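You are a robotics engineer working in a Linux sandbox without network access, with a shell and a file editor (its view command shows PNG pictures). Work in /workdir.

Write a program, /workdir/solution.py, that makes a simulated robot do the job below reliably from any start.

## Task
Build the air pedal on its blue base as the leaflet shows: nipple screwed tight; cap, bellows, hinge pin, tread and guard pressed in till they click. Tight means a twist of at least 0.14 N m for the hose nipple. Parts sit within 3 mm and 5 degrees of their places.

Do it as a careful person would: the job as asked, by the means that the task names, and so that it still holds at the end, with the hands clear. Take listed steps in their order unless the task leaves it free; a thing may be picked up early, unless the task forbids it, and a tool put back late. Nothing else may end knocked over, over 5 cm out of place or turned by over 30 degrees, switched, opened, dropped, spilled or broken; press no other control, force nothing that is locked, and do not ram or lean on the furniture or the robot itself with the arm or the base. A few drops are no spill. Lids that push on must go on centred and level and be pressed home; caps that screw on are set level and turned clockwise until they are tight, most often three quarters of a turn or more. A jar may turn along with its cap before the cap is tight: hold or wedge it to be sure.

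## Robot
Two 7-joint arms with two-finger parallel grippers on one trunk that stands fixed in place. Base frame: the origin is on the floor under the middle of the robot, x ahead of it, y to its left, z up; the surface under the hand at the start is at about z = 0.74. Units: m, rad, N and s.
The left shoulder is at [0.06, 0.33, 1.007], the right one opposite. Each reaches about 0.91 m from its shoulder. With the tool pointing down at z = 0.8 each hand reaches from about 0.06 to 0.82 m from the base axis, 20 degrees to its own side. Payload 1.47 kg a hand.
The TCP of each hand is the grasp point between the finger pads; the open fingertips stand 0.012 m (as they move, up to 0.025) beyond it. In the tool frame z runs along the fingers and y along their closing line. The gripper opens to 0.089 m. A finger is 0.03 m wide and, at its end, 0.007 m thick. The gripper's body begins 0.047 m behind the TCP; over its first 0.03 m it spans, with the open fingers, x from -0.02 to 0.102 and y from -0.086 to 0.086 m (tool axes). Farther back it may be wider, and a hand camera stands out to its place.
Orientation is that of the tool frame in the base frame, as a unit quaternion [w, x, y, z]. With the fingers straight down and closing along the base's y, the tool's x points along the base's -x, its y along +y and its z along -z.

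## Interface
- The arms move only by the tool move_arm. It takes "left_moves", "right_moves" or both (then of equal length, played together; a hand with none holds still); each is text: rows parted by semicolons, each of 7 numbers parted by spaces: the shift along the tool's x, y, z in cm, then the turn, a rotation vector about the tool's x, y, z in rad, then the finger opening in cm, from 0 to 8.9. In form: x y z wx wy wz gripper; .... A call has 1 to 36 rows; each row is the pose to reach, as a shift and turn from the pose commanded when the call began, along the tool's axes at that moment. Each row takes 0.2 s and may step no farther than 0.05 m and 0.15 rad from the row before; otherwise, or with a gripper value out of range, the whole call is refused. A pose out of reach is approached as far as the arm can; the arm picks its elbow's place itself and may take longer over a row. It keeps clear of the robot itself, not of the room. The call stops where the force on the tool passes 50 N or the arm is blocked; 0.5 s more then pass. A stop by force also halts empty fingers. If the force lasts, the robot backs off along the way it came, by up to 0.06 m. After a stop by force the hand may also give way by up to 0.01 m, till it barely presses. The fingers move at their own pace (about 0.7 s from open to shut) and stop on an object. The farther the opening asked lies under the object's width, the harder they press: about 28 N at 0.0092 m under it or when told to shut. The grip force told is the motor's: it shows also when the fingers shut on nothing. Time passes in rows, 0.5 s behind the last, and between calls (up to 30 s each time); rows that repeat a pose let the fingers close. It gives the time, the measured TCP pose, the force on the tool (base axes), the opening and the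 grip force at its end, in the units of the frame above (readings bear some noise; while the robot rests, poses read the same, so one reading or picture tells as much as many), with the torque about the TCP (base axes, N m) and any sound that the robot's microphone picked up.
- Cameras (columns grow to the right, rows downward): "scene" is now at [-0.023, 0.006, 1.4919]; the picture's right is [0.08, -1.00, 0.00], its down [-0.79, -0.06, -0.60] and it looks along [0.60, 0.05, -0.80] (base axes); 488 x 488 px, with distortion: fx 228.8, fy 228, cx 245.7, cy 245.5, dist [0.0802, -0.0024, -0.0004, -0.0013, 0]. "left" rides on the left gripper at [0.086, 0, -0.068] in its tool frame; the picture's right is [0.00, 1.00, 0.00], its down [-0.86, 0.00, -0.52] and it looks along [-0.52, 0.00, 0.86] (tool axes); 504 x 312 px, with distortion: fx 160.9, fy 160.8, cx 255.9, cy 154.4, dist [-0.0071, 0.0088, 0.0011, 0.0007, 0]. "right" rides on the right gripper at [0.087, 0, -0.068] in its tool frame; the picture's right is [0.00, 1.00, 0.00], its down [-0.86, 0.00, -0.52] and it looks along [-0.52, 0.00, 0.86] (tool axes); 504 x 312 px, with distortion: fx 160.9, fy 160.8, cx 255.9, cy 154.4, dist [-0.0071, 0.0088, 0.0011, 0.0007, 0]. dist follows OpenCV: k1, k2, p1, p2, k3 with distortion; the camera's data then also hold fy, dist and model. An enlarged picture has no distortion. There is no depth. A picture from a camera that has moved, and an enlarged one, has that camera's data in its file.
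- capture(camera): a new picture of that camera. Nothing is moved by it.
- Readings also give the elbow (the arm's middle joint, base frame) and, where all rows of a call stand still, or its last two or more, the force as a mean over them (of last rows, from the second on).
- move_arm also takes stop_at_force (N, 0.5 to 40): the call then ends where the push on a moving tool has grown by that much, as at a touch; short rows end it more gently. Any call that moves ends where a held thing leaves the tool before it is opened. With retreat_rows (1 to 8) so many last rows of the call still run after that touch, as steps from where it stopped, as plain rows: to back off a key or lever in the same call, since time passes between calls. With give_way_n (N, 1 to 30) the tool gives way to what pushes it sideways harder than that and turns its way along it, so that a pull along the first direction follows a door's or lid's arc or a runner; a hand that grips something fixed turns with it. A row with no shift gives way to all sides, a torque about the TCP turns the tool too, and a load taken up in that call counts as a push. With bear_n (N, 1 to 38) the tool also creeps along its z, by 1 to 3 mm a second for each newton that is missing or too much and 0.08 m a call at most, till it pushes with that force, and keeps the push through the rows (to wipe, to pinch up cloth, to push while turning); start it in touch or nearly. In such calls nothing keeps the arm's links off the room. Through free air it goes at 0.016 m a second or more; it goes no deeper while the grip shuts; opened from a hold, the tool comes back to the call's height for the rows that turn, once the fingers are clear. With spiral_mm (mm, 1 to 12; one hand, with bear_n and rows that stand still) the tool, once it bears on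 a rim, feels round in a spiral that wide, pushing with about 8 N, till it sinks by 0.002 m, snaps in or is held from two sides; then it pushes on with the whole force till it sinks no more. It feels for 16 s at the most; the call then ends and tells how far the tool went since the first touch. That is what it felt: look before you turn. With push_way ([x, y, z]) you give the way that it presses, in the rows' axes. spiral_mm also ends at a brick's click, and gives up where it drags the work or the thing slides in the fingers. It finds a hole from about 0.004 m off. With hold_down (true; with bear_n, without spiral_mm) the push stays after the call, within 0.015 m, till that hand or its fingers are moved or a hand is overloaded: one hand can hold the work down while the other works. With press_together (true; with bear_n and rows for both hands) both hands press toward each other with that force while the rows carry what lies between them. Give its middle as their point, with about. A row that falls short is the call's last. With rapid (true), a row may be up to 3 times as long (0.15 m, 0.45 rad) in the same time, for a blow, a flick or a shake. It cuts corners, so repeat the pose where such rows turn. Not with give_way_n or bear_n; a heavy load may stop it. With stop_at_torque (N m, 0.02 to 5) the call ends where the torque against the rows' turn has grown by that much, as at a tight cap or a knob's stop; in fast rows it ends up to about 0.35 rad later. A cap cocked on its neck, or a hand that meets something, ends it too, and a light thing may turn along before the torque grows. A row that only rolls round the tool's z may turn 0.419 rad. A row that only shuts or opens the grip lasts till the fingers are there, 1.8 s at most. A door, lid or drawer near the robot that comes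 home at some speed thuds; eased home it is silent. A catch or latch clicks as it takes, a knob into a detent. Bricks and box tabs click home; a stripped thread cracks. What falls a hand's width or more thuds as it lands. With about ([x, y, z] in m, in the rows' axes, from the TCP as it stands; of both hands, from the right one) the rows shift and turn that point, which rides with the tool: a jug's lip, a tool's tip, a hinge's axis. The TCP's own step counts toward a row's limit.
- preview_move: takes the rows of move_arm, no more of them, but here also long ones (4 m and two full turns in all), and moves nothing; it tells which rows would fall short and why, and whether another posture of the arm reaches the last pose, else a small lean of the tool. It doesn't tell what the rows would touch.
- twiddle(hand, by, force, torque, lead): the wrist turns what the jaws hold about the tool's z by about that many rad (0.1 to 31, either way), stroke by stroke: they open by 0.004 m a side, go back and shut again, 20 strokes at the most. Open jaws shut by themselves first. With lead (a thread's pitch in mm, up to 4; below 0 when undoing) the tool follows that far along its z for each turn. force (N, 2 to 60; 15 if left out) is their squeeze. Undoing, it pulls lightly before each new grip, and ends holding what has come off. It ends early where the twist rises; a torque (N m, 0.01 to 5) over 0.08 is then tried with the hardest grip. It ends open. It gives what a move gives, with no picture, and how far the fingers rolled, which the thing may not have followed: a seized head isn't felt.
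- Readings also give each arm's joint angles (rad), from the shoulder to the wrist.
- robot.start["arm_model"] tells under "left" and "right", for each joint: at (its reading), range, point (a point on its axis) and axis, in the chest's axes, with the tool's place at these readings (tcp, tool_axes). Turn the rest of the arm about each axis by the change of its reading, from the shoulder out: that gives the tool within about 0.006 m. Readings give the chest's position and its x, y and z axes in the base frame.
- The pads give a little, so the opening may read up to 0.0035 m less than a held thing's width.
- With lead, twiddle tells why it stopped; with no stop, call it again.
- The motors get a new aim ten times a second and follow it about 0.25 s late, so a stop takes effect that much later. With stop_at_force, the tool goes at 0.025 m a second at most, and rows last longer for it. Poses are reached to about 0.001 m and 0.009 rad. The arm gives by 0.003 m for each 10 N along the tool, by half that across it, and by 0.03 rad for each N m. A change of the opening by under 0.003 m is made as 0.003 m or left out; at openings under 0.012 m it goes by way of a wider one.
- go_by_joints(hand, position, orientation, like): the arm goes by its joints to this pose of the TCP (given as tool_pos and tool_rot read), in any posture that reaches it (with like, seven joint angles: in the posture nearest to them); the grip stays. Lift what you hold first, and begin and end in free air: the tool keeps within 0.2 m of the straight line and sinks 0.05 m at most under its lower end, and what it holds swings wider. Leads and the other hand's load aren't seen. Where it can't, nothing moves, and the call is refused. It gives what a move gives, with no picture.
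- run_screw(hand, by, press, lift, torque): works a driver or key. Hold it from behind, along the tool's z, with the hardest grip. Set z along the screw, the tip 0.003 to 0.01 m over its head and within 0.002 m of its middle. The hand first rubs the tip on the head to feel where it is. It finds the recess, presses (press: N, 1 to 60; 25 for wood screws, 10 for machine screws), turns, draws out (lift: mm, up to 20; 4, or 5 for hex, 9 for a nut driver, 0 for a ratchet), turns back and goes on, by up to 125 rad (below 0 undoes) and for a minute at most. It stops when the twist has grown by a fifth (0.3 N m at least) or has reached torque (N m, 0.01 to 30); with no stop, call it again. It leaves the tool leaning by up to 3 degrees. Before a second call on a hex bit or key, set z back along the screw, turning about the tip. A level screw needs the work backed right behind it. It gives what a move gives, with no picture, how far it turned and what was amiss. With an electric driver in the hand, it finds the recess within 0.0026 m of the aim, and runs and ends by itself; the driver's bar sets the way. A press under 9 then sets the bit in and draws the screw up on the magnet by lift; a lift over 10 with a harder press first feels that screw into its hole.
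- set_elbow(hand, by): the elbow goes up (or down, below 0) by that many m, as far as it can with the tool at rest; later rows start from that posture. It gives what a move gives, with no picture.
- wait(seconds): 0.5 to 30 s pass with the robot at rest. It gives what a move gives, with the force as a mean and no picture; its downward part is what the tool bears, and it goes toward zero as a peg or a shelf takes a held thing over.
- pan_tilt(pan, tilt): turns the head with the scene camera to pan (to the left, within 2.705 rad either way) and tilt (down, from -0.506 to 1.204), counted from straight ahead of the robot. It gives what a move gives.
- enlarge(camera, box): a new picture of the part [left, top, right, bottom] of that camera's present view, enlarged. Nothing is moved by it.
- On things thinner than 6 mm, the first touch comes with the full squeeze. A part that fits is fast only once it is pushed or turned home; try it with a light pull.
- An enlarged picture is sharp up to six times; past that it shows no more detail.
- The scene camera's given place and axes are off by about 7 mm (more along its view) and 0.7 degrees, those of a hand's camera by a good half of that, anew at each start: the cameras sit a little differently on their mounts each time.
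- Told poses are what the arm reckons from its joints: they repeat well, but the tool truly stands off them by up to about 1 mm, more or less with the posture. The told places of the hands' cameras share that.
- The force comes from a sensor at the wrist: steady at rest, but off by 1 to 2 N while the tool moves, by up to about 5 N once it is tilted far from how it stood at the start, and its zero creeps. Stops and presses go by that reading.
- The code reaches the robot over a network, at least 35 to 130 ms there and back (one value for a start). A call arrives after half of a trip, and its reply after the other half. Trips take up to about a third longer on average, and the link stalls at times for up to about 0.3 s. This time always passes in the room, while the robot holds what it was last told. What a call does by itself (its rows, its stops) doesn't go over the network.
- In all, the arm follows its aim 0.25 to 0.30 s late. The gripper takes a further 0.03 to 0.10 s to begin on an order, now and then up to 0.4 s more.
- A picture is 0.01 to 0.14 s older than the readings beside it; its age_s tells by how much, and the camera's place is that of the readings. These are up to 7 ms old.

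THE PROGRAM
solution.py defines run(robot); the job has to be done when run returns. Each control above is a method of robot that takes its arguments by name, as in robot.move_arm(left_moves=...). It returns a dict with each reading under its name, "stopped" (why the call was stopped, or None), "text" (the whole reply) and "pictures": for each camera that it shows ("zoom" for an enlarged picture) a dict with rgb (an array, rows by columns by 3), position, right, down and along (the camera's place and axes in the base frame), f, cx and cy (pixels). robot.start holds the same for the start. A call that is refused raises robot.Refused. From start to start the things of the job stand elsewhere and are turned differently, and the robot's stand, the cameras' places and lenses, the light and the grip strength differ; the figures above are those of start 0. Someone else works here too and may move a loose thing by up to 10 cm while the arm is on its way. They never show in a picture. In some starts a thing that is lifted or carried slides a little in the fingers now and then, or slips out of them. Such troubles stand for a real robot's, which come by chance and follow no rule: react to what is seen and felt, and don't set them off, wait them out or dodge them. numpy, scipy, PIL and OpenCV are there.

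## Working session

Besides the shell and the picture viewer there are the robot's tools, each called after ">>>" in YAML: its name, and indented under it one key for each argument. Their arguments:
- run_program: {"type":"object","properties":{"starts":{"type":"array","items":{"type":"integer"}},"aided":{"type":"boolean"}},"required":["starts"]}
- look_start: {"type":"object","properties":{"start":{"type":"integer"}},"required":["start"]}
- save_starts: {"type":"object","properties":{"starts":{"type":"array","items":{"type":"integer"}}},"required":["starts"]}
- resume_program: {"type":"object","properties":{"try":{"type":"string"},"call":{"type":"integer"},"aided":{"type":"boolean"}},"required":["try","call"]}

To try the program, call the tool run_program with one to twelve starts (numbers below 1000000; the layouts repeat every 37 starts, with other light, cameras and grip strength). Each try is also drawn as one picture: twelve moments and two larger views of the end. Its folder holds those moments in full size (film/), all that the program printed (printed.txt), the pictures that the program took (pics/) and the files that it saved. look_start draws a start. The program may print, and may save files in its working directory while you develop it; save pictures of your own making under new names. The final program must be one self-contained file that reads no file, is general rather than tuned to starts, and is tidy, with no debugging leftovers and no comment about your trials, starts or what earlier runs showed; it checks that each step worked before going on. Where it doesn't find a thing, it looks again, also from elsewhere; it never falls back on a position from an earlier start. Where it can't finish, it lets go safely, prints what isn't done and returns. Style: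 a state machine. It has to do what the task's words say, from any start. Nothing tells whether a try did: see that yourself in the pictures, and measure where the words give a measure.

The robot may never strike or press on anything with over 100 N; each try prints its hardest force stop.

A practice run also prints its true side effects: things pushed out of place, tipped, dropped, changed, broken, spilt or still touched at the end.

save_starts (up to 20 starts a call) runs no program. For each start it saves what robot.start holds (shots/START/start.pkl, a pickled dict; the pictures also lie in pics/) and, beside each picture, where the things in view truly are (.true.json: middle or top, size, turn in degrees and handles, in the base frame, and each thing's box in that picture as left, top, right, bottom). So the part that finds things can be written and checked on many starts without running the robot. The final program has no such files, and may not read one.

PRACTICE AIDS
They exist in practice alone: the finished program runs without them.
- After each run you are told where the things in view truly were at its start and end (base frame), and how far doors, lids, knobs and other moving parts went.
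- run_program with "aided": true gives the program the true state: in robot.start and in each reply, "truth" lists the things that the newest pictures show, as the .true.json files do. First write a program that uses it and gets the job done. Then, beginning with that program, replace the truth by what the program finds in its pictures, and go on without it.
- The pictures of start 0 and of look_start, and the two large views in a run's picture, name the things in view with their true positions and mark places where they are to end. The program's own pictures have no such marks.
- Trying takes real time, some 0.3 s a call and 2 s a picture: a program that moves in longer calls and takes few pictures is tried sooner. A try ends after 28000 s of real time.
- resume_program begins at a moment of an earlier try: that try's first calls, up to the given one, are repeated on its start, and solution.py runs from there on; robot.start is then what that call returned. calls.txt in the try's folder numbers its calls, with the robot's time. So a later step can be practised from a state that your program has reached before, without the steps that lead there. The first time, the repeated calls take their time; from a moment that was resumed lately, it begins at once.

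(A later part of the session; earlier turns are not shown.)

```bash
cd /workdir; cat src/h_job.py
```

```text
# ----------------------------------------------------------------------------
# The job, as a state machine
# ----------------------------------------------------------------------------

State = enum.Enum('State', 'ORIENT SURVEY SEARCH SHOVE TAKE PUT_DOWN SEAT FASTEN CONFIRM RECOVER FINISH GIVE_UP END')

SETBACKS_PER_STEP, STATES_PER_STEP = 20, 150
TIGHT, TIGHT_ENOUGH = 0.23, 0.18
FIRM_PUSH = 36
FEEL = collections.defaultdict(lambda: 4, pin=8, guard=9)
TIP_OPENING = collections.defaultdict(lambda: 0.013, cap=0.0, pin=0.0)
# A part has gone in if it stops within so many mm of where it should hang.
ROOM = {'nipple': 2.5, 'cap': 4, 'bellows': 3.5, 'spring': 5, 'treadle': 5, 'pin': 4, 'tread': 0.8, 'guard': 5}
# Where to try in turn, away from the camera and across its view, and how much more room is then granted (mm).
PROBES = ((0, 0, 0), (0, 0, 0), (1.7, 0, 0), (-1.7, 0, 0), (0, 1.5, 0), (0, -1.5, 0), (3.4, 0, 0), (-3.4, 0, 0),
          (0, 0, 1.5))


class Job:
    """Each state is a method that returns the next state, or raises Setback."""

    def __init__(self, robot):
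        self.robot, self.bench = robot, Bench()
        self.arms = self.left, self.right = Arm(robot, 'left'), Arm(robot, 'right')
        self.eyes = {arm: Camera(robot, arm.side, robot.start['pictures'][arm.side], arm) for arm in self.arms}
        self.survey = None
        self.done = 0
        self.begin_step()

    def begin_step(self):
        self.part, self.arm, self.origin, self.stopover = None, self.left, None, None
        self.visits = collections.Counter()
        self.misses = self.fastenings = 0
        self.fastened = False
        self.clicks = self.left.clicks + self.right.clicks
        self.bench.shunned = []

    def run(self):
        state = State.ORIENT
        while state is not State.END:
            self.visits[state] += 1
            if self.visits[State.RECOVER] > SETBACKS_PER_STEP or sum(self.visits.values()) > STATES_PER_STEP:
                state = State.GIVE_UP
            try:
                state = getattr(self, state.name.lower() + '_state')()
            except Setback as setback:
                print('%s: %s' % (state.name, setback))
                state = State.RECOVER

    # What the step at hand asks for

    @property
    def step(self):
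        return STEPS[self.done]

    @property
    def way(self):
        return rot_z(heading(self.bench.base.pose[:3, 0])) @ self.step.way

    @property
    def rise(self):
        return -self.way * (self.step.clear + (5 if self.step.kind == 'pin' else 35)) * MM

    def seat(self, short=0.0):
        """Where the part goes, or that pose some mm short of it. The tread goes where the treadle's holes are."""
        ground = self.bench.base.pose
        if self.step.kind == 'tread':
            ground = self.bench.all('treadle')[0].pose @ inv(SEAT_OF['treadle'])
        return shifted(ground @ self.step.seat, -self.way * short * MM)

    def short_of_seat(self):
        """How far (mm) the part still has to go."""
        return (like(self.part.kind, self.seat(), self.part.pose) - self.part.pose)[:3, 3] @ self.way / MM

    def clicked(self):
        return self.left.clicks + self.right.clicks > self.clicks

    def loose_parts(self):
        return [thing for thing in self.bench.all(self.step.kind) if not thing.fitted]

    # Small skills

    def bring(self, arm, pose, opening=None):
        """Takes one arm to a pose and lets it come to rest; the other one keeps out of the way."""
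        self.bench.park(self.right if arm is self.left else self.left)
        self.arm = arm
        self.bench.travel(arm, pose)
        arm.play([arm.aim] * 2, opening)

    def look(self, *points, margin=0.02):
        return self.eyes[self.arm].look(np.vstack(points), margin)

    def overlook(self, arm, point, distance=0.2):
        """Brings a hand's camera over a point."""
        side = 1 if arm is self.left else -1
        self.bring(arm, self.bench.outlook(arm, point, side * rad([65, 110, 20, 155]), distance), WIDEST)

    def check_load(self):
        if not self.arm.holding():
            raise Setback('the %s has slipped out' % self.part.kind)

    @contextlib.contextmanager
    def risking(self, *tools):
        """If the block meets a setback other than a slip, later plans avoid these poses of the tool."""
        try:
            yield
        except Setback:
            if not self.arm.load or self.arm.holding():
                self.bench.shunned += tools
            raise

    def let_go(self):
        arm = self.arm
        wide = spread_for(arm.opening)
        arm.load = None
        arm.grip(wide)
        arm.line(backed(arm.aim, HOVER), pace=0.015, dwell=2)

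    def lose(self, arm):
        """Gives up a part that has slipped out; if that was over its seat, it may have dropped into place."""
        part, arm.load = arm.load, None
        place = like(part.kind, self.seat(self.step.hang), part.pose)
        if np.linalg.norm(carry(place, part.shape.middle) - part.middle) < 0.07:
            part.pose, part.fitted = place, True
        else:
            self.bench.forget(part)
            self.part = None

    def brace(self):
        """Stands the left fingers behind the far lug, one on each side of where the pin comes out."""
        bench, way = self.bench, self.way
        point = carry(bench.base.pose, np.array([HINGE[0], 37, HINGE[1] - 4]) * MM)
        arm, pose = bench.tips_at([self.left], bench.base, point, -way, 0.013)
        arm.grip(0.013)
        bench.travel(arm, shifted(pose, 0.04 * UP + 0.02 * way))
        if not arm.line(shifted(pose, 0.006 * way), pace=0.005, stop_at_force=6):
            raise Setback('something is in the way behind the lug')
        arm.line(pose, pace=0.003, dwell=1)
        return arm

    def unbrace(self):
        self.left.line(shifted(self.left.pose, 0.012 * self.way), pace=0.01)
        self.bench.park(self.left)

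    def press(self):
        """Presses the part along its way with the fingertips till it clicks."""
        bench, part, way = self.bench, self.part, self.way
        braced, opening = part.kind == 'pin', TIP_OPENING[part.kind]
        arms = [self.right] if braced else sorted(self.arms, key=lambda arm: arm is not self.arm)

        def spot():
            return carry(self.seat(self.step.hang + 4), (0, 0, part.shape.corners[:, 2].max()))
        arm, pose = bench.tips_at(arms, part, spot(), way, opening)
        planned = spot()
        arm.grip(opening)
        self.bring(arm, shifted(pose, 0.025 * UP - 0.01 * way))
        trim_base(self.look(part.corners, margin=0.055), bench)
        if not arm.steer(shifted(pose, spot() - planned), pace=0.005, dwell=1, stop_at_force=6):
            raise Setback('the %s stands higher than it should' % part.kind)
        backstop = self.brace() if braced else None
        start = arm.aim
        arm.push(way, 0.03, FIRM_PUSH, 0.0025, backstop)
        self.relax(arm, backstop)
        arm.line(shifted(start, 0.025 * UP - 0.01 * way), pace=0.015, dwell=2)
        return self.clicked()

    def relax(self, arm, backstop):
        """Ends a push; against a backstop both hands give up their share of it by turns."""
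        if backstop:
            arm.line(between(arm.aim, arm.pose, 0.5), pace=0.01)
            backstop.ease()
        arm.ease()
        if backstop:
            self.unbrace()

    def screw(self):
        """Turns the part clockwise, stroke by stroke, till the wrist reads that it is tight."""
        bench, part = self.bench, self.part
        arm, first, sweep = bench.stroke(sorted(self.arms, key=lambda arm: arm is not self.arm), part, self.seat())
        hold = inv(self.seat()) @ first
        arm.grip(KNURL_OPEN)
        self.bring(arm, backed(first, 0.05))
        trim_base(self.look(part.corners, margin=0.055), bench)
        centre, first = self.seat()[:3, 3], self.seat() @ hold
        shut = KNURL.width * MM - SQUEEZE[part.kind]

        def at(turn):
            return shifted(turned(first, -turn * UP, centre), -0.0003 * turn * UP)

        def regrip():
            turn = -rotvec(arm.aim[:3, :3] @ first[:3, :3].T)[2]
            back = [at(t) for t in np.linspace(turn, 0, int(abs(turn) / 0.4) + 2)]
            arm.play([arm.aim] + back + [first] * 2, [KNURL_OPEN] * (len(back) + 2) + [shut], rapid=True)
            if abs(arm.opening - KNURL.width * MM) > 0.003:
                raise Setback('the fingers have missed the knurl')

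        def tighten():
            regrip()
            slack = arm.twist(centre)
            for turn in rad(np.arange(3, 46, 3)):
                arm.play([at(turn)] * 2)
                if arm.twist(centre) - slack > TIGHT:
                    break
            loaded = arm.twist(centre)
            arm.play([arm.aim] * 3, KNURL_OPEN)
            return loaded - arm.twist(centre)

        if not arm.steer(first, pace=0.005, dwell=1, stop_at_force=6):
            raise Setback('the fingers cannot get round the knurl')
        first, tight = arm.aim, False
        for turns in np.arange(0, 7, sweep / (2 * np.pi)):
            regrip()
            brisk = bool(turns < 2.5 and self.fastenings == 1)
            rows = [at(t) for t in np.linspace(0, sweep, int(sweep / (0.3 if brisk else 0.13)) + 2)[1:]]
            tight = not arm.play(rows, stop_at_torque=0.12, rapid=brisk) and tighten() > TIGHT_ENOUGH
            if tight:
                break
        arm.grip(KNURL_OPEN)
        arm.line(backed(arm.aim, 0.05), pace=0.015, dwell=2)
        return tight

    # The states

    def orient_state(self):
        """Finds the base, and learns from it how each camera sits on its mount."""
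        bench = self.bench
        self.survey = None
        for arm in self.arms:
            bench.park(arm)
        self.robot.pan_tilt(pan=(0, 0.15, -0.15)[self.visits[State.RECOVER] % 3], tilt=0.85)
        survey = Survey(Camera(self.robot, 'scene', self.robot.capture(camera='scene')['pictures']['scene']), bench)
        survey.landmarks()
        for arm, side in zip(self.arms, SIDES):
            views = []
            for yaw in (20, 110, 200):
                self.bring(arm, bench.outlook(arm, bench.base.middle, side * rad([yaw, yaw + 15])))
                views.append(self.look(bench.base.corners))
            self.eyes[arm].mount, fit = calibrate(views, bench.base.pose, 0.55)
            if fit.score < 0.5:
                raise Setback('the views of the base do not agree')
            bench.move_base(fit.pose)
            bench.park(arm)
        survey.camera.mount, fit = calibrate([survey.camera.look(bench.base.corners, 0.04)], bench.base.pose, 1, True)
        if fit.score < 0.5:
            raise Setback('the scene camera does not agree with the hands')
        survey.landmarks()
        self.survey = survey
        self.begin_step()
        return State.SURVEY

    def survey_state(self):
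        """Looks over the bench, and decides how to go on."""
        for arm in self.arms:
            self.bench.park(arm)
        if self.done == len(STEPS):
            return State.FINISH
        self.survey.update()
        if self.part and self.part.fitted:
            return State.CONFIRM
        return State.TAKE if self.loose_parts() and self.misses < 2 else State.SEARCH

    def search_state(self):
        """Looks for the part from above with the hands' cameras."""
        bench, kind = self.bench, self.step.kind
        bench.forget(*self.loose_parts())
        self.misses = 0
        for arm, x, y in itertools.product(self.arms[::-1], (0.74, 0.48), (0.08, 0.28)):
            spot = np.array([x, bench.base.pose[1, 3] + (y if arm is self.left else -y), TABLE])
            with contextlib.suppress(Setback):
                self.overlook(arm, spot, 0.3)
                if find(self.eyes[arm], self.look(spot, margin=0.17), kind, bench):
                    return State.TAKE
        raise Setback('the %s is nowhere in sight' % kind)

    def choose(self):
        """The loose part that is easiest to fit, and the plan for it."""
        placing = [self.right] if self.step.kind == 'pin' else self.arms
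        plans = []
        for thing in self.loose_parts():
            thing.pose = squared(thing.kind, thing.pose)
            plans.append((thing, self.bench.plan(self.arms, thing, self.seat(self.step.hang), self.rise, placing)))
        return min(plans, key=lambda pair: pair[1].cost)

    def sight_part(self):
        """Measures the loose part with the camera of the hand that hovers over it. Returns the picture."""
        part = self.part
        view = self.look(part.corners, margin=0.025)
        fit = seek(view, part.kind, part.pose, 0.02, self.bench.besides(part))
        part.glimpse = None
        if fit.score < LIKELY:
            self.misses += 1
            raise Setback('the %s is not where it was' % part.kind)
        part.pose = like(part.kind, fit.pose, part.pose)
        return view

    def shove_state(self):
        """Looks closely at a part that is hard to get at; if it still is, slides it into the open."""
        bench, part = self.bench, self.part
        self.overlook(min(self.arms, key=lambda arm: np.linalg.norm(arm.chain.points[0] - part.middle)), part.middle)
        self.sight_part()
        if self.choose()[1].cost < AWKWARD and self.visits[State.SHOVE] % 3:
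            return State.TAKE
        shove = bench.shove(self.arms, part)
        if not shove:
            raise Setback('no hand can get at the ' + part.kind)
        arm, pose, slide = shove.arm, shove.pose, shove.slide
        bench.shunned.append(pose)
        arm.grip(0.0)
        self.bring(arm, shifted(pose, LIFT * UP))
        if arm.line(pose, pace=0.004, dwell=1, stop_at_force=5):
            arm.line(shifted(pose, slide + RUN_UP * unit(slide)), pace=0.004, stop_at_force=5)
            arm.line(shifted(arm.aim, -0.002 * unit(slide)))
        arm.line(shifted(arm.aim, LIFT * UP), pace=0.01)
        return State.SURVEY

    def take_state(self):
        """Hovers over the part, measures it twice on the way down, grips and lifts it."""
        bench = self.bench
        part, plan = self.choose()
        self.part, arm, planned, others = part, plan.arm, part.pose, bench.besides(part)
        if plan.cost > AWKWARD * (1 + self.visits[State.SHOVE] / 2):
            return State.SHOVE
        arm.grip(spread_for(plan.width))
        with self.risking(plan.tool):
            self.bring(arm, backed(plan.tool, HOVER))
        views = [self.sight_part()]
        if apart(part.pose, planned)[1] > 0.6 or not bench.allows(arm, part, part.pose @ plan.hold, plan):
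            return State.TAKE
        if not arm.line(backed(part.pose @ plan.hold, 0.03), pace=0.01, dwell=2, stop_at_force=6):
            raise Setback('something is in the way to the ' + part.kind)
        views.append(self.look(part.corners, margin=0.01))
        spread = leeway(part.kind, part.pose)
        if refine(views[1:], part.kind, part.pose, spread, others, 0.002).score < 0.35:
            raise Setback('the %s has been moved' % part.kind)
        part.pose = like(part.kind, refine(views, part.kind, part.pose, spread, others, 0.002).pose, planned)

        tool = part.pose @ plan.hold
        with self.risking(tool, plan.tool):
            arm.steer(backed(tool, 0.026))
            if not arm.steer(tool, pace=0.003, dwell=1, stop_at_force=5):
                if apart(arm.pose, tool)[0] > 0.004:
                    arm.line(backed(arm.aim, 0.04), pace=0.015)
                    raise Setback('the fingers met something short of the ' + part.kind)
                arm.line(shifted(arm.aim, 0.0015 * UP))
            arm.grip(max(0.0, plan.width - SQUEEZE[part.kind]))
            if not arm.holding() or not -SOFT.get(part.kind, 0.003) < arm.opening - plan.width < 0.003:
                self.let_go()
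                raise Setback('the fingers have missed the ' + part.kind)
        self.origin, self.stopover, self.fastenings = part.pose, plan.stopover, 0
        arm.take_up(part, plan.hold @ inv(tool) @ arm.pose, plan.width)
        arm.line(shifted(arm.aim, LIFT * UP), pace=0.015, dwell=1)
        self.check_load()
        return State.SEAT if plan.stopover is None else State.PUT_DOWN

    def put_down_state(self):
        """Lays the part down in the open or where it came from, to take it with another hold."""
        bench, arm, part = self.bench, self.arm, self.part
        planned = [] if self.stopover is None else [[self.stopover]]
        choices = (bench.drop_off(arm, places, LIFT * UP) for places in planned + [bench.free_places(part)])
        place = next((choice for choice in choices if choice is not None), self.origin)
        with self.risking(place @ arm.hold):
            self.bring(arm, shifted(place, LIFT * UP) @ arm.hold)
        self.check_load()
        if arm.line(shifted(place, 0.005 * UP) @ arm.hold, pace=0.005, dwell=1, stop_at_force=5):
            arm.push(-UP, 0.02, 2.5)
        arm.ease()
        self.let_go()
        part.pose, self.stopover = place, None
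        return State.TAKE if planned else State.SURVEY

    def align(self):
        """Measures the base and the held part in one picture. Returns the part's pose at the mouth of its seat."""
        bench, part = self.bench, self.part
        self.check_load()
        view = self.look(part.corners, carry(self.seat(), part.shape.corners), margin=0.055)
        fix_load(view, self.arm, bench)
        trim_base(view, bench)
        if part.kind == 'tread':
            treadle = bench.all('treadle')[0]
            fit = refine([view], 'treadle', bench.base.pose @ SEAT_OF['treadle'], HINGED, bench.besides(treadle), 0.003)
            treadle.pose = fit.pose
        return like(part.kind, self.seat(self.step.clear + 5), part.pose)

    def seat_state(self):
        """Carries the part over its seat, lines it up by eye, and feels it in."""
        bench, arm, part = self.bench, self.arm, self.part
        place = bench.drop_off(arm, [self.seat(self.step.hang)], self.rise)
        if place is None:
            return State.PUT_DOWN
        with self.risking(place @ arm.hold):
            self.bring(arm, shifted(place, self.rise + 0.04 * UP * (part.kind == 'pin')) @ arm.hold)
            mouth = self.align()
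            for _ in range(3):
                if not arm.steer(mouth @ arm.hold, pace=0.008, dwell=2, stop_at_force=6) and arm.holding():
                    raise Setback('something is in the way of the ' + part.kind)
                mouth = self.align()
                if np.linalg.norm(carry(mouth, part.shape.corners) - part.corners, axis=1).max() < 0.002:
                    break
            self.feel_in(mouth)
        self.let_go()
        part.fitted = True
        return State.CONFIRM

    def feel_in(self, mouth):
        """Lowers the held part from the mouth of its seat till it bears there, trying to all sides."""
        arm, part, step, way = self.arm, self.part, self.step, self.way
        backstop = self.brace() if part.kind == 'pin' else None
        across = unit(np.cross(way, part.middle - (arm.pose @ self.eyes[arm].seat)[:3, 3]))
        for a, b, grace in PROBES:
            arm.steer(shifted(mouth, (a * np.cross(across, way) + b * across) * MM) @ arm.hold, dwell=1)
            force = arm.push(way, (step.clear + 13) * MM, FEEL[part.kind], np.clip(step.clear / 8, 1.2, 3) * MM)
            self.check_load()
            above = self.short_of_seat() - step.hang
            entered = self.clicked() or force >= FEEL[part.kind] and -6 < above < ROOM[part.kind] + grace
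            if entered:
                break
            arm.ease()
            arm.line(shifted(arm.aim, -way * (step.clear + 5 - self.short_of_seat()) * MM), pace=0.006, dwell=1)
            mouth = self.align()
        if entered and backstop and not self.clicked():
            arm.push(way, 0.02, FIRM_PUSH - FEEL[part.kind], 0.002, backstop)
        self.relax(arm, backstop)
        if not entered:
            raise Setback('the %s does not go in' % part.kind)

    def sits(self):
        """Whether the camera of the hand shows the part on its seat."""
        bench, part = self.bench, self.part
        view = self.look(part.corners, margin=0.05)
        trim_base(view, bench)
        place = part.pose = like(part.kind, self.seat(0 if self.fastened else self.step.hang), part.pose)
        fit = refine([view], part.kind, place, SEATED, bench.besides(part), 0.003)
        off = np.linalg.norm(carry(fit.pose, part.shape.middle) - part.middle)
        return fit.score > 0.48 and off < 0.003 and apart(like(part.kind, fit.pose, place), place)[1] < rad(6)

    def confirm_state(self):
        """Makes sure that the part sits where it should, and sees whether the step is done."""
        part, step = self.part, self.step
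        snapped = step.fasten == 'press' and self.clicked()
        self.fastened = self.fastened or snapped or not step.fasten
        sits = snapped or np.linalg.norm(self.arm.pose[:3, 3] - part.middle) < 0.2 and self.sits()
        if not sits:
            self.overlook(self.arm, part.middle)
            sits = self.sits()
        if not sits or not self.fastened and self.fastenings >= 2:
            part.fitted, self.fastened = False, False
            raise Setback('the %s does not sit in its place' % part.kind)
        if not self.fastened:
            return State.FASTEN
        part.pose = like(part.kind, self.seat(), part.pose)
        print('fitted: the', part.kind)
        self.done += 1
        self.begin_step()
        return State.SURVEY

    def fasten_state(self):
        self.fastenings += 1
        self.fastened = self.screw() if self.step.fasten == 'screw' else self.press()
        return State.CONFIRM

    def recover_state(self):
        """Takes stock of what the hands hold, and gets them clear."""
        self.stopover = None
        for arm in self.arms:
            arm.play([arm.aim])
            if arm.load and not arm.holding():
                self.lose(arm)
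            if not arm.load and arm.holding():
                arm.grip(spread_for(arm.opening))
            self.bench.stand_off(arm)
        if self.arm.load:
            return State.PUT_DOWN
        return State.SURVEY if self.survey else State.ORIENT

    def finish_state(self):
        print('The air pedal is built.')
        return State.END

    def give_up_state(self):
        """Lays down what is held, takes the hands away and says what is left to do."""
        for arm in self.arms:
            with contextlib.suppress(Setback):
                if arm.load:
                    self.stopover = None
                    self.put_down_state()
            with contextlib.suppress(Setback):
                if arm.holding():
                    arm.push(-UP, 0.3, 3, 0.005)
                    arm.load = None
                    arm.grip(spread_for(arm.opening))
                self.bench.park(arm)
        print('Not done:', ', '.join(step.kind for step in STEPS[self.done:]) or 'parking the hands')
        return State.END


def run(robot):
    Job(robot).run()
```

```bash
cd /workdir; grep -n 'step 6' runs/051_start100028/log.txt | head -5; grep -v 'true base' runs/051_start100028/log.txt | awk '/SURVEY step 6/{f=1} f{print; n++} n>50{exit}'
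```

```text
553:SURVEY step 6 pin  [calls 289 views 79 real 939s] l tilt 0 yaw 179 camv
556:TAKE step 6 pin  [calls 290 views 81 real 947s] l tilt 0 yaw 90 camv
568:RECOVER step 6 pin  [calls 295 views 83 real 966s] r tilt 25 yaw 89 camv
571:SURVEY step 6 pin  [calls 297 views 83 real 968s] r tilt 25 yaw 89 camv
576:TAKE step 6 pin  [calls 299 views 86 real 981s] r tilt 0 yaw -90 camv
SURVEY step 6 pin  [calls 289 views 79 real 939s] l tilt 0 yaw 179 camv
      t: 506.8 l J p[329.6 470.3 979.7] F[0.1 0.3 0.0] M[-0.03 0.02 0.01] o76.2/0  
   base v79 scene [0.76] at [593.4 49.0 740.0] -0.4 moved [0.1 -0.0 0.1][0.0 0.0 0.2]
TAKE step 6 pin  [calls 290 views 81 real 947s] l tilt 0 yaw 90 camv
   plan pin right cost 1.11 w 16 tilt 24 yaw 89 camv stopover [541.5 -210.0 748.0]
      t: 508.5 r r1 p[329.8 -469.8 980.0] F[0.3 -0.1 -0.3] M[0.02 0.03 0.00] o32.9/0  
      t: 511.2 r J p[500.5 -365.5 980.9] F[-0.1 0.4 -0.5] M[-0.04 -0.04 0.00] o32.9/0  
      t: 513.7 r J p[650.7 -223.2 846.9] F[-0.5 -0.3 -0.8] M[0.09 -0.09 -0.03] o32.9/0  
      t: 514.7 r r2 p[650.4 -223.3 847.1] F[-0.5 0.0 -0.7] M[0.05 -0.09 -0.03] o32.9/0  
    ~ true pin [659.0 -161.0 757.0] yaw -81.0 tilt 90 mine [651.1 -158.9 765.0]
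   seek v81 right pin 0.66 at [657.9 -176.9 769.1] moved [6.7 -18.0 4.1][-0.0 0.0 0.0]
      t: 518.4 r r5 p[657.4 -226.6 819.5] F[-0.6 0.1 -0.1] M[-0.01 -0.09 -0.03] o32.9/0  
    ~ true pin [659.0 -161.0 757.0] yaw -81.0 tilt 90 mine [657.9 -176.9 769.1]
   refine v82 take_state pin 0.25 [-1.0 0.1 0.1][-0.0 0.0 0.1]
!! SETBACK the pin has been moved
RECOVER step 6 pin  [calls 295 views 83 real 966s] r tilt 25 yaw 89 camv
      t: 519.3 l r1 p[330.0 470.0 980.0] F[0.0 0.4 -0.1] M[-0.06 0.00 0.01] o76.2/0  
      t: 520.1 r r1 p[657.4 -226.6 819.5] F[-0.4 -0.1 -0.2] M[0.02 -0.06 -0.02] o32.9/0  
SURVEY step 6 pin  [calls 297 views 83 real 968s] r tilt 25 yaw 89 camv
      t: 522.6 r J p[505.6 -367.4 971.7] F[-0.3 0.1 -0.4] M[0.00 -0.06 0.00] o32.9/0  
      t: 525.2 r J p[329.8 -469.9 980.0] F[0.4 -0.5 -0.1] M[0.08 0.04 -0.01] o32.9/0  
   base v83 scene [0.76] at [593.4 48.9 740.0] -0.4 moved [-0.0 -0.0 0.0][-0.0 0.0 0.0]
   seek v85 scene pin 0.88 at [651.0 -158.9 765.0] moved [-6.9 18.0 -4.1][-0.0 0.0 0.3]
TAKE step 6 pin  [calls 299 views 86 real 981s] r tilt 0 yaw -90 camv
   plan pin right cost 1.11 w 16 tilt 24 yaw 89 camv stopover [541.5 -210.0 748.0]
      t: 528.6 r r1 p[330.1 -469.8 980.1] F[0.2 -0.6 -0.1] M[0.09 0.02 -0.01] o32.9/0  
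      t: 531.4 r J p[501.1 -365.0 981.4] F[-0.3 0.0 0.1] M[-0.01 -0.06 -0.01] o32.9/0  
      t: 533.9 r J p[649.9 -223.1 847.1] F[-0.1 0.0 -0.1] M[0.00 -0.03 0.00] o32.9/0  
      t: 534.9 r r2 p[650.1 -223.0 847.2] F[-0.2 -0.1 0.0] M[0.01 -0.04 -0.01] o32.9/0  
    ~ true pin [659.0 -161.0 757.0] yaw -81.0 tilt 90 mine [651.0 -158.9 765.0]
   seek v86 right pin 0.65 at [657.9 -177.2 769.1] moved [6.9 -18.2 4.1][0.0 -0.0 -1.3]
      t: 538.9 r r5 p[656.3 -226.7 820.0] F[-0.3 0.1 -0.1] M[-0.01 -0.05 -0.01] o32.9/0  
    ~ true pin [659.0 -161.0 757.0] yaw -81.0 tilt 90 mine [657.9 -177.2 769.1]
   refine v87 take_state pin 0.23 [-1.4 0.4 0.0][0.0 0.0 1.1]
!! SETBACK the pin has been moved
RECOVER step 6 pin  [calls 304 views 88 real 999s] r tilt 24 yaw 88 camv
      t: 539.9 l r1 p[330.0 470.0 980.0] F[0.1 0.3 0.0] M[-0.05 0.01 0.00] o76.2/0  
      t: 540.6 r r1 p[656.3 -226.7 820.0] F[-0.2 0.0 -0.3] M[0.01 -0.05 -0.01] o32.9/0  
SURVEY step 6 pin  [calls 306 views 88 real 1001s] r tilt 24 yaw 88 camv
      t: 543.2 r J p[505.0 -367.2 972.3] F[-0.2 -0.2 0.0] M[0.02 -0.05 0.00] o32.9/0  
      t: 545.8 r J p[329.5 -470.4 980.1] F[0.0 -0.1 0.1] M[0.01 -0.02 0.00] o32.9/0  
   base v88 scene [0.75] at [593.4 48.8 740.0] -0.4 moved [0.0 -0.2 -0.1][0.0 -0.0 -0.0]
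   seek v90 scene pin 0.89 at [653.2 -159.3 765.1] moved [-4.8 17.9 -4.0][0.0 -0.0 -2.0]
TAKE step 6 pin  [calls 308 views 91 real 1012s] r tilt 0 yaw -89 camv
   plan pin right cost 1.11 w 16 tilt 24 yaw 86 camv stopover [541.5 -210.0 748.0]
      t: 549.3 r r1 p[329.8 -470.3 980.1] F[0.2 -0.1 -0.1] M[0.01 0.02 0.00] o32.9/0  
      t: 552.0 r J p[500.1 -365.3 979.5] F[0.2 -0.4 -0.4] M[0.07 0.01 0.00] o32.9/0  
      t: 554.5 r J p[649.0 -222.9 847.3] F[-0.6 -0.1 -0.1] M[0.00 -0.09 -0.04] o32.9/0  
      t: 555.5 r r2 p[648.7 -223.0 847.2] F[-0.3 0.1 0.4] M[-0.04 -0.06 -0.02] o32.9/0  
    ~ true pin [659.0 -161.0 757.0] yaw -81.0 tilt 90 mine [653.2 -159.3 765.1]
   seek v91 right pin 0.66 at [657.1 -176.8 769.1] moved [4.0 -17.6 4.1][-0.0 0.0 2.7]
```

```bash
cd /workdir; cat src/f_sight.py src/g_survey.py
```

```text
# ----------------------------------------------------------------------------
# Finding things in pictures
# ----------------------------------------------------------------------------

# Each paint against the table's wood: log of red/green, of blue/green and of brightness; then their spreads.
PAINTS = {
    'wood': ((0, 0, -0.1), (0.08, 0.15, 0.35)),
    'brown': ((0.16, 0.1, -0.55), (0.08, 0.15, 0.35)),
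    'blue': ((-0.62, 0.92, -0.7), (0.25, 0.22, 0.7)),
    'red': ((1.0, 0.3, -0.6), (0.35, 0.25, 0.6)),
    'green': ((-1.0, -0.1, -0.8), (0.4, 0.3, 0.7)),
    'yellow': ((0.08, -1.05, -0.3), (0.13, 0.4, 0.6)),
    'pale': ((-0.23, 0.46, 0.15), (0.1, 0.15, 0.45)),
    'black': ((-0.2, 0.42, -1.4), (0.13, 0.2, 0.45)),
}
PAINT_OF = {'base': 'blue', 'nipple': 'yellow', 'cap': 'red', 'bellows': 'black', 'spring': 'green', 'pin': 'red',
            'treadle': 'pale', 'tread': 'black', 'guard': 'yellow', 'board': 'brown', 'rest': 'brown',
            'leaflet': 'pale'}


@functools.lru_cache(8)
def paint_maps(view):
    """For each paint, how likely each pixel is to show it."""
    r, g, b = np.log(view.smooth + 4).transpose(2, 0, 1)
    tint = np.stack([r - g, b - g, np.log(view.smooth.mean(2) + 4)], -1)
    woody = (np.abs(tint[..., 0] - 0.16) < 0.2) & (np.abs(tint[..., 1] + 0.42) < 0.27)
    woody &= view.smooth[..., 0] < 252
    woody &= tint[..., 2] >= np.median(tint[woody][:, 2] if woody.any() else 0)
    tint -= np.median(tint[woody], 0) if woody.mean() > 0.01 else (0.2, -0.42, 5.0)
    odds = {}
    for name, (mean, spread) in PAINTS.items():
        miss = np.sum(((tint - np.float32(mean)) / np.float32(spread)) ** 2, -1)
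        odds[name] = (1 + miss / 6) ** -5
    total = sum(odds.values())
    return {name: chance / total for name, chance in odds.items()}


@functools.lru_cache(4)
def unribbed(view):
    """A view in which black things show no pattern."""
    plain = copy.copy(view)
    plain.smooth = view.smooth * np.maximum(0, 1 - 1.5 * paint_maps(view)['black'][..., None])
    return plain


# Parts that look much the same on their heads: their length, and a radius on the rim of the hole in their foot (mm).
REVERSIBLE = {'cap': (17.5, 6.3), 'bellows': (29, 11)}


def end_signs(view, kind, pose):
    """What speaks for a part's being this way round: a dark hole in its foot, and a groove near a cap's head."""
    if kind not in REVERSIBLE:
        return 0.0
    eye = carry(inv(pose), view.eye)
    side = np.degrees(heading(eye))

    def tone(points):
        return view.sample(view.smooth, view.project(carry(pose, points * MM))[None])[0].sum(1) + 1
    inside = np.percentile(tone(np.vstack([ring(r, 0) for r in (1, 2.5, 4)])), 15)
    hole = 0.5 * (0.72 - inside / np.median(tone(ring(REVERSIBLE[kind][1], 0)))) * (unit(eye)[2] < -0.15)
    if kind != 'cap':
        return hole
    wall = np.array([tone(np.insert(arc((0, 0), 7.4, side - 40, side + 40, 15), 2, z, axis=1)).mean()
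                     for z in np.arange(12.6, 15.9, 0.2)])
    return hole + np.max(1 - wall[4:-4] / np.minimum(wall[:-8], wall[8:]))


def silhouette(view, solids, pose, size=None, scale=1.0, corner=(0, 0)):
    """The pixels that solids cover, in a picture that is shrunk by scale and begins at corner."""
    mask = np.zeros(size or (view.height, view.width), np.uint8)
    for solid in solids:
        pixels = (view.project(carry(pose, solid.corners)) + 0.5) * scale - 0.5 - corner
        cv2.fillConvexPoly(mask, cv2.convexHull(np.int32(np.clip(pixels, -9e3, 9e3) * 16)), 1, shift=4)
    return mask


def painted(kind):
    return SHAPES[kind].solids[:1] if kind == 'pin' else SHAPES[kind].solids


def covers_in(view, others):
    """What may hide a thing in a view: the other things, and the hand that carries the camera."""
    covers = [(t.shape, t.pose) for t in others]
    return covers + [(hand_shape(round(view.hand[1], 3)), view.hand[0])] if view.hand else covers


def paint_of(view, kind, known=()):
    """Where a view shows the paint of a kind, other than on things that are known."""
    paint = paint_maps(view)[PAINT_OF[kind]].copy()
    alike = [t for t in known if t.kind == 'leaflet' or PAINT_OF[t.kind] == PAINT_OF[kind]]
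    for shape, pose in covers_in(view, alike):
        paint[cv2.dilate(silhouette(view, shape.solids, pose), np.ones((3, 3))) > 0] = 0
    return paint


class Search:
    """A view made ready for sliding the outline of one kind of thing across it."""

    def __init__(self, view, kind, place, known=()):
        self.view, self.kind, self.shape = view, kind, SHAPES[kind]
        self.pixel = view.depth(place) / view.f
        self.scale = min(1.0, 26 * self.pixel / self.shape.radius)
        shrunk = functools.partial(cv2.resize, dsize=None, fx=self.scale, fy=self.scale, interpolation=cv2.INTER_AREA)
        tone = shrunk(np.log((unribbed(view) if kind == 'tread' else view).smooth + 30))
        gx, gy = (cv2.Sobel(tone, cv2.CV_32F, dx, 1 - dx) / 8 for dx in (1, 0))
        xx, xy, yy = (np.sum(a * b, 2) for a, b in ((gx, gx), (gx, gy), (gy, gy)))
        lines = cv2.GaussianBlur(np.dstack([xx - yy, 2 * xy]) / (xx + yy + 0.003)[..., None], (0, 0), 0.7)
        self.paint = shrunk(paint_of(view, kind, known))
        self.field = np.dstack([lines, self.paint])

    def spots(self, level, allowed):
        """The allowed places on a level at which most of the paint gathers."""
        size = self.shape.radius * self.scale / self.pixel
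        pixels = np.indices(self.paint.shape)[::-1].transpose(1, 2, 0)
        places = self.view.on_level((pixels + 0.5) / self.scale - 0.5, level)
        gathered = cv2.GaussianBlur(self.paint * allowed(places), (0, 0), 0.55 * size)
        peaks = (gathered == cv2.dilate(gathered, np.ones((int(size) | 1,) * 2))) & (gathered > 0.06)
        return places[peaks][np.argsort(-gathered[peaks])]

    def slide(self, pose, reach):
        """The best score of a pose when it is slid up to reach along the table, and where."""
        view, steps = self.view, int(reach * self.scale / self.pixel) + 1
        outline = Outline(view, self.shape, pose, covers_in(view, ()), 1 / self.scale)
        if len(outline.pixels) < 12:
            return -1.0, pose
        pixels = np.round((outline.pixels + 0.5) * self.scale - 0.5).astype(int)
        corner = pixels.min(0) - 4
        size = tuple(pixels.max(0)[::-1] + 5 - corner[::-1])
        template = np.zeros(size + (3,), np.float32)
        nx, ny = outline.normals.T
        np.add.at(template, tuple((pixels - corner).T[::-1]), np.c_[nx * nx - ny * ny, 2 * nx * ny, 0 * nx] / len(nx))
        inner = silhouette(view, painted(self.kind), pose, size, self.scale, corner)
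        rim = cv2.dilate(inner, np.ones((7, 7))) - inner
        template[..., 2] = 0.7 * (inner / max(1, inner.sum()) - rim / max(1, rim.sum()))
        start = np.float32([[1, 0, steps - corner[0]], [0, 1, steps - corner[1]]])
        window = cv2.warpAffine(self.field, start, (size[1] + 2 * steps, size[0] + 2 * steps), flags=cv2.INTER_NEAREST)
        _, score, _, best = cv2.minMaxLoc(cv2.matchTemplate(window, template, cv2.TM_CCORR))
        middle = carry(pose, self.shape.middle)
        target = view.on_level(view.project(middle) + (np.array(best) - steps) / self.scale, middle[2])
        return score, shifted(pose, target - middle)


def moved(pose, x, centre, axes):
    """A pose turned about a centre and shifted; x holds the shift and the turn in the given axes."""
    return shifted(turned(pose, axes @ x[3:6], centre), axes @ x[:3])


def misses(view, outline, pose):
    return np.sum((view.project(carry(pose, outline.points)) - outline.found) * outline.normals, 1)


Fit = collections.namedtuple('Fit', 'score pose')


def refine(views, kind, pose, spread, others=(), reach=0.004, axes=np.eye(3), pivot=None):
    """Moves a pose, by about spread, till its edges meet those in the views. The score tells how many do."""
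    shape, x = SHAPES[kind], np.zeros(6)
    centre = carry(pose, shape.middle)
    pivot = centre if pivot is None else pivot
    near = [t for t in others if np.linalg.norm(t.middle - centre) < t.shape.radius + shape.radius + 0.06]
    pixel = min(view.depth(centre) / view.f for view in views)
    views = [unribbed(view) for view in views] if kind == 'tread' else views

    def residuals(x):
        return np.concatenate([misses(v, o, moved(pose, x, pivot, axes)) for v, o in zip(views, outlines)])
    for share in (1, 0.25, 0.18, 0.12, 0.08):
        spacing = np.clip(shape.radius / pixel / 20, 1.5, 4)
        outlines = [Outline(view, shape, moved(pose, x, pivot, axes), covers_in(view, near), spacing) for view in views]
        if sum(len(outline.points) for outline in outlines) < 15:
            return Fit(0.0, pose)
        span = max(2.0, share * reach / pixel)
        if share == 1:
            edges = []
            for view, outline in zip(views, outlines):
                slope, peak = outline.slopes(view, int(span) + 2)
                edges.append(strength(slope[:, 1:-1]) * peak)
                outline.found = outline.pixels
            some = slice(None, None, len(np.vstack(edges)) // 300 + 1)
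            x = anneal(np.vstack(edges)[some], derivative(residuals, x)[1][some], spread)
        else:
            for view, outline in zip(views, outlines):
                outline.search(view, span)
            weight = np.concatenate([outline.weight for outline in outlines])
            x = solve(residuals, x, weight / 4, max(1.0, 0.4 * span), spread)
    close = max(1.0, 0.0003 / pixel)
    return Fit(np.mean(weight / (1 + (residuals(x) / close) ** 2)), moved(pose, x, pivot, axes))


def calibrate(views, base, loose, sure=False):
    """The error of a camera's mount, and the base's true pose, from views of the base."""
    shape, x = SHAPES['base'], np.zeros(12)
    firm = 1e-6 if sure else 1
    spread = np.r_[np.multiply(loose, (0.007, 0.007, 0.014, 0.012, 0.012, 0.012)),
                   0.02 * firm, 0.02 * firm, 1e-6, 1e-6, 1e-6, 0.05 * firm]
    guesses = []
    for view in views:
        view.remount(np.zeros(6))
        start = Search(view, 'base', base[:3, 3]).slide(base, 0.045)[1]
        guesses.append(refine([view], 'base', start, (0.01, 0.01, 0.01, 0.01, 0.01, 0.04), reach=0.009).pose)
    for reach in (2, 7, 5, 3, 2, 2):
        outlines = [Outline(view, shape, guess, covers_in(view, ()), 3) for view, guess in zip(views, guesses)]
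        for view, outline in zip(views, outlines):
            outline.search(view, reach)

        def residuals(x):
            for view in views:
                view.remount(x[:6])
            pose = moved(base, x[6:], base[:3, 3], np.eye(3))
            return np.concatenate([misses(view, outline, pose) for view, outline in zip(views, outlines)])
        weight = np.concatenate([outline.weight for outline in outlines])
        for scale in (30, 4, 1):
            x = solve(residuals, x, weight / 4 * scale ** 2, scale, spread)
        score = np.mean(weight / (1 + residuals(x) ** 2))
        guesses = [moved(base, x[6:], base[:3, 3], np.eye(3))] * len(views)
    return x[:6], Fit(score, guesses[0])


# ----------------------------------------------------------------------------
# Keeping track of the bench
# ----------------------------------------------------------------------------

LOOSE = ('board', 'rest', 'guard', 'treadle', 'tread', 'bellows', 'pin', 'nipple', 'cap', 'spring', 'spring')
LIKELY, SURE = 0.58, 0.85

# How far a pose may be off, in shift and in turn. IN_HAND and DRAWN_OUT are given in the tool's axes.
FLAT = (0.004, 0.004, 0.0008, 0.006, 0.006, 0.1)
PROPPED = (0.006, 0.006, 0.005, 0.15, 0.15, 0.1)
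IN_HAND = (0.0006, 0.001, 0.0006, 0.006, 0.012, 0.006)
SLID = (0.0012, 0.0012, 0.003, 0.05, 0.05, 0.05)
DRAWN_OUT = (0.0003, 0.001, 0.003, 0.01, 0.05, 0.01)
KNOWN = (0.0012, 0.0012, 0.001, 0.004, 0.004, 0.012)
SEATED = (0.002, 0.002, 0.002, 0.05, 0.05, 0.05)
HINGED = (0.0005, 0.0012, 0.0007, 0.005, 0.01, 0.01)

# Further ways in which a part may lie after a fall.
TUMBLES = {
    'nipple': [rot_y(rad(tilt)) @ on_side(0)[:3, :3] for tilt in (-42, 31.5)],
    'pin': [rot_y(rad(-3.3)) @ on_side(0)[:3, :3]],
    'cap': [rot_x(np.pi)],
    'bellows': [rot_x(np.pi)],
    'guard': [rot_x(np.pi / 2), rot_x(np.pi)],
    'treadle': [rot_x(np.pi / 2), rot_x(-np.pi / 2)],
}


def resting(kind, rests, step=15):
    """A thing in each of the rests with its middle over the origin, at headings a step (degrees) apart."""
    shape, poses = SHAPES[kind], []
    for rest in rests:
        centred = shifted(rest, -np.r_[carry(rest, shape.middle)[:2], carry(rest, shape.corners)[:, 2].min()])
        upright = abs(rest[2, 2]) > 0.9
        span = 360
        if kind in ('tread', 'rest', 'spring') or kind == 'guard' and upright:
            span = 180
        if kind in ROUND and upright:
            span = step
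        poses += [frame(R=rot_z(yaw)) @ centred for yaw in rad(np.arange(0, span, step))]
    return poses


def headroom(kind, pose, others):
    """The distance from a part to the nearest thing that it could lean on; below 0 if they overlap."""
    shape, gaps = SHAPES[kind], [0.02]
    for other in others if kind in SEAT_OF else ():
        if np.linalg.norm(other.middle - carry(pose, shape.middle)) < other.shape.radius + shape.radius:
            across = inv(other.pose) @ pose
            gaps += [other.shape.gap(carry(across, shape.rim), 0.02).min(),
                     shape.gap(carry(inv(across), other.shape.rim), 0.02).min()]
    return min(gaps)


def settled(view, kind, pose, others, give=0.0003):
    """A pose moved along the line of sight till it lies on the table or on what is under it."""
    sight = view.eye - carry(pose, SHAPES[kind].middle)
    lowest = carry(pose, SHAPES[kind].corners)[:, 2].min() - TABLE
    steps = [shifted(pose, sight / sight[2] * (rise - lowest)) for rise in np.arange(0, 0.05, 0.001)]
    return next((step for step in steps if headroom(kind, step, others) > -give), steps[0])


def lies_flat(kind, pose):
    """Whether a pose is one in which a thing rests on a level top."""
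    rests = [rest[:3, :3] for rest in RESTS[kind]] + TUMBLES.get(kind, [])
    if kind in ROUND:
        return any(abs(np.arccos(np.clip(pose[2, 2], -1, 1)) - np.arccos(R[2, 2])) < 0.025 for R in rests)
    return any(angle(pose[2, :3], R[2]) < 0.025 for R in rests)


def leeway(kind, pose):
    raised = kind == 'tread' and pose[2, 3] > TABLE + 0.002
    return FLAT if lies_flat(kind, pose) and not raised else PROPPED


def match(search, guesses, reach, others, expected=None):
    """The best fit near any of the guesses. Its score counts paint and edges; an unexpected rest scores less."""
    view, kind = search.view, search.kind
    slope = (RESTS[kind][0] if expected is None else expected)[2, 2]
    span = max(0.002, 0.1 * SHAPES[kind].radius)

    def judged(pose, spread, doubt):
        fit = refine([view], kind, pose, spread, others, span)
        doubt += 0.07 * (abs(fit.pose[2, 2] - slope) > 0.3) - end_signs(view, kind, fit.pose)
        return Fit((fit.score + search.slide(fit.pose, 0)[0]) / 2 - doubt, fit.pose)
    slid = sorted((search.slide(guess, reach) for guess in guesses), key=lambda found: -found[0])
    slid = slid[:3] + [found for found in slid[3:] if abs(found[1][2, 2] - slope) < 0.3][:1]
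    starts = [pose for score, pose in slid if score > max(0.2, 0.8 * slid[0][0])]
    fits = [Fit(0.0, None)]
    for pose in starts + [pose @ on_head(REVERSIBLE[kind][0]) for pose in starts[:2] if kind in REVERSIBLE]:
        low = settled(view, kind, pose, others, 0.003)
        if low[2, 3] > settled(view, kind, pose, ())[2, 3] + 0.002:
            low = settled(view, kind, pose, others)
        fits.append(judged(low, leeway(kind, low), 0))
    flat = best_of(fits)
    if flat.score and kind == 'tread':
        # It may lie on its rest, level or not, and hide most of that.
        sight = view.eye - flat.pose[:3, 3]
        for rise in (0.006, 0.012):
            fit = judged(shifted(flat.pose, sight / sight[2] * (TABLE + rise - flat.pose[2, 3])), PROPPED, 0.1)
            fit = judged(fit.pose, np.multiply(PROPPED, 0.5), 0.1)
            fits += [fit] * bool(carry(fit.pose, SHAPES[kind].corners)[:, 2].min() > TABLE - 0.003)
    if flat.score and kind in SEAT_OF and (flat.score < SURE or headroom(kind, flat.pose, others) < 0.002):
        middle = carry(flat.pose, SHAPES[kind].middle)
        for lean in [0 * X] + [0.3 * rot_z(a) @ X for a in rad(np.arange(0, 360, 60))]:
            fit = judged(settled(view, kind, turned(flat.pose, lean, middle), others), PROPPED, 0.08)
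            fits.append(judged(settled(view, kind, fit.pose, others, 0.001), np.multiply(PROPPED, 0.3), 0.08))
    return best_of(fits)


def best_of(fits):
    return max(fits, key=lambda fit: fit.score)


def hunt(view, kind, bench, others, count=4):
    """Fits for a kind of thing anywhere in a view, the best first."""
    poses, fits = resting(kind, RESTS[kind]), []
    level = TABLE + carry(poses[0], SHAPES[kind].middle)[2]
    centre = view.on_level((view.width / 2, view.height / 2), level)
    reach = SHAPES[kind].radius * (1.1 if kind in ('pin', 'guard') else 0.6)
    for spot in Search(view, kind, centre, others).spots(level, bench.within)[:count]:
        search = Search(view, kind, spot, others)
        fits.append(Fit(*max((search.slide(shifted(pose, (*spot[:2], TABLE)), reach) for pose in poses),
                             key=lambda found: found[0])))
    return sorted((fit for fit in fits if fit.score > 0.2), key=lambda fit: -fit.score)


def seek(view, kind, pose, reach, others, known=True):
    """The best fit, however the thing may rest, within reach of where it was seen or guessed to be."""
    middle = carry(pose, SHAPES[kind].middle)
    floor = max(TABLE, carry(pose, SHAPES[kind].corners)[:, 2].min())
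    search = Search(view, kind, middle, others)

    def around(rests):
        guesses = resting(kind, rests)
        spots = [view.on_level(view.project(middle), floor + carry(guess, SHAPES[kind].middle)[2]) for guess in guesses]
        return [shifted(guess, (*spot[:2], floor)) for guess, spot in zip(guesses, spots)]
    expected = pose if known else None
    fit = match(search, [pose] + around(RESTS[kind]), reach, others, expected)
    if kind == 'pin' and fit.score > LIKELY:
        # It lies level on its board, and with its tip down on the table.
        if fit.pose[2, 3] > TABLE + 0.012:
            return fit
        fit = Fit(LIKELY, fit.pose)
    if kind in TUMBLES and fit.score < SURE:
        fit = best_of([fit, match(search, around([frame(R=R) for R in TUMBLES[kind]]), reach, others, expected)])
    return fit


def find(camera, view, kind, bench, left_at=()):
    """Looks closely for a thing where a hand has left it, and at the likely places in a view."""
    fit = Fit(0.0, None)
    for pose in [*left_at, *(rough.pose for rough in hunt(view, kind, bench, bench.things))]:
        close = camera.look(carry(pose, SHAPES[kind].corners), 0.025)
        fit = best_of([fit, seek(close, kind, pose, 0.012 + 0.2 * SHAPES[kind].radius, bench.things, False)])
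        if fit.score > 0.75:
            break
    if fit.score < (0.45 if kind == 'rest' else LIKELY):
        return None
    bench.things.append(Thing(kind, fit.pose))
    return bench.things[-1]


def levelled(pose):
    return frame((*pose[:2, 3], TABLE), rot_z(heading(pose[:3, 0])))


def fix_base(view, bench, reach=0.03):
    """Brings the base's pose, and with it all that is fitted, into line with a view of the whole base."""
    base, others = bench.base, bench.besides(bench.base)
    level = levelled(base.pose)
    fit = refine([view], 'base', level, FLAT, others, 0.007)
    if fit.score < 0.55:
        search = Search(view, 'base', base.middle)
        for yaw in (0, 0.12, -0.12):
            start = search.slide(turned(level, yaw * UP, base.middle), reach)[1]
            bench.move_base(start)
            fit = max(fit, refine([view], 'base', start, FLAT, others, 0.007), key=lambda f: f.score)
    bench.move_base(fit.pose if fit.score > 0.45 else level)
    if fit.score <= 0.45:
        raise Setback('the base is not where it was')


def trim_base(view, bench):
    """Trims the base's pose by the close view of a hand, unless that shows too little of it."""
    base, others = bench.base, bench.besides(bench.base)
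    if len(Outline(view, base.shape, base.pose, covers_in(view, others)).points) > 70:
        fit = refine([view], 'base', levelled(base.pose), KNOWN, others, 0.005)
        if fit.score < 0.35:
            raise Setback('the base is not where it was')
        bench.move_base(fit.pose)


def fix_load(view, arm, bench):
    """Trims the hold of a hand by how its load shows in a view, so that the camera's own error drops out."""
    thing, kind, others = arm.load, arm.load.kind, bench.besides(arm.load)
    pads = carry(arm.pose, (0, 0, tip_length(arm.opening) - 0.008))
    taken = arm.pose @ inv(arm.first_hold)
    width = (arm.opening + 0.0007) / arm.span if kind in SOFT else 1
    squash = arm.first_hold @ np.diag([1, width, 1, 1]) @ inv(arm.first_hold)
    spread = np.multiply(IN_HAND, (1, 1, 1, 1, 3 if kind == 'pin' else 1, 1))
    fit = refine([view], kind, taken @ squash, spread, others, 0.003, arm.pose[:3, :3], pads)
    if fit.score < 0.7:
        # It may have slid down. Seen from above, only a slide along the fingers can be measured.
        if angle(view.eye - pads, UP) > rad(30):
            slid = refine([view], kind, shifted(taken @ squash, -0.002 * UP), SLID, others, 0.007, pivot=pads)
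        else:
            slid = refine([view], kind, taken @ squash, DRAWN_OUT, others, 0.007, arm.pose[:3, :3], pads)
        fit = slid if slid.score > fit.score + 0.1 else fit
    thing.pose = like(kind, fit.pose @ np.linalg.inv(squash), taken) if fit.score > 0.5 else taken
    arm.hold = inv(thing.pose) @ arm.pose


class Survey:
    """Finds the things with the scene camera, and notices when they have been moved."""

    def __init__(self, camera, bench):
        self.camera, self.bench = camera, bench

    def wide(self):
        return self.camera.look([(x, y, TABLE) for x in (0.33, 1.0) for y in self.bench.sides], 0)

    def landmarks(self):
        """Starts afresh with the base and the leaflet behind it."""
        bench = self.bench
        bench.things = []
        view = self.wide()
        bench.base = find(self.camera, view, 'base', bench)
        if not bench.base:
            raise Setback('the base is not in sight')
        bench.move_base(levelled(bench.base.pose))
        bench.fence(bench.base)
        guesses = [frame(bench.base.pose[:3, 3] + (0.17, -0.03, 0), rot_z(yaw)) for yaw in rad([-4, 0, 4])]
        leaflet = match(Search(view, 'leaflet', guesses[0][:3, 3]), guesses, 0.16, ())
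        if leaflet.score > 0:
            bench.things.append(Thing('leaflet', leaflet.pose))

    def glimpse(self, view, thing):
        return Fit(*Search(view, thing.kind, thing.middle).slide(thing.pose, 0.012))

    def unmoved(self, view, thing):
        if not thing.glimpse:
            return False
        now, then = self.glimpse(view, thing), thing.glimpse
        return now.score > 0.75 * then.score and apart(now.pose, then.pose)[0] < 0.004

    def follow_base(self):
        bench = self.bench
        try:
            fix_base(self.camera.look(bench.base.corners, 0.03), bench)
        except Setback:
            fix_base(self.camera.look(bench.base.corners, 0.12), bench, 0.13)
            fix_base(self.camera.look(bench.base.corners, 0.03), bench)

    def update(self):
        """Forgets the loose things that have moved, and looks for all that are missing."""
        bench = self.bench
        self.follow_base()
        view = self.wide()
        loose = [t for t in bench.all(*LOOSE) if not t.fitted]
        bench.forget(*[t for t in loose if not self.unmoved(view, t)])
        for k, kind in enumerate(LOOSE):
            if len(bench.all(kind)) < LOOSE[:k + 1].count(kind):
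                left_at = [t.pose for t in loose if t.kind == kind and not t.glimpse]
                thing = find(self.camera, view, kind, bench, left_at)
                if thing:
                    thing.glimpse = self.glimpse(view, thing)
```

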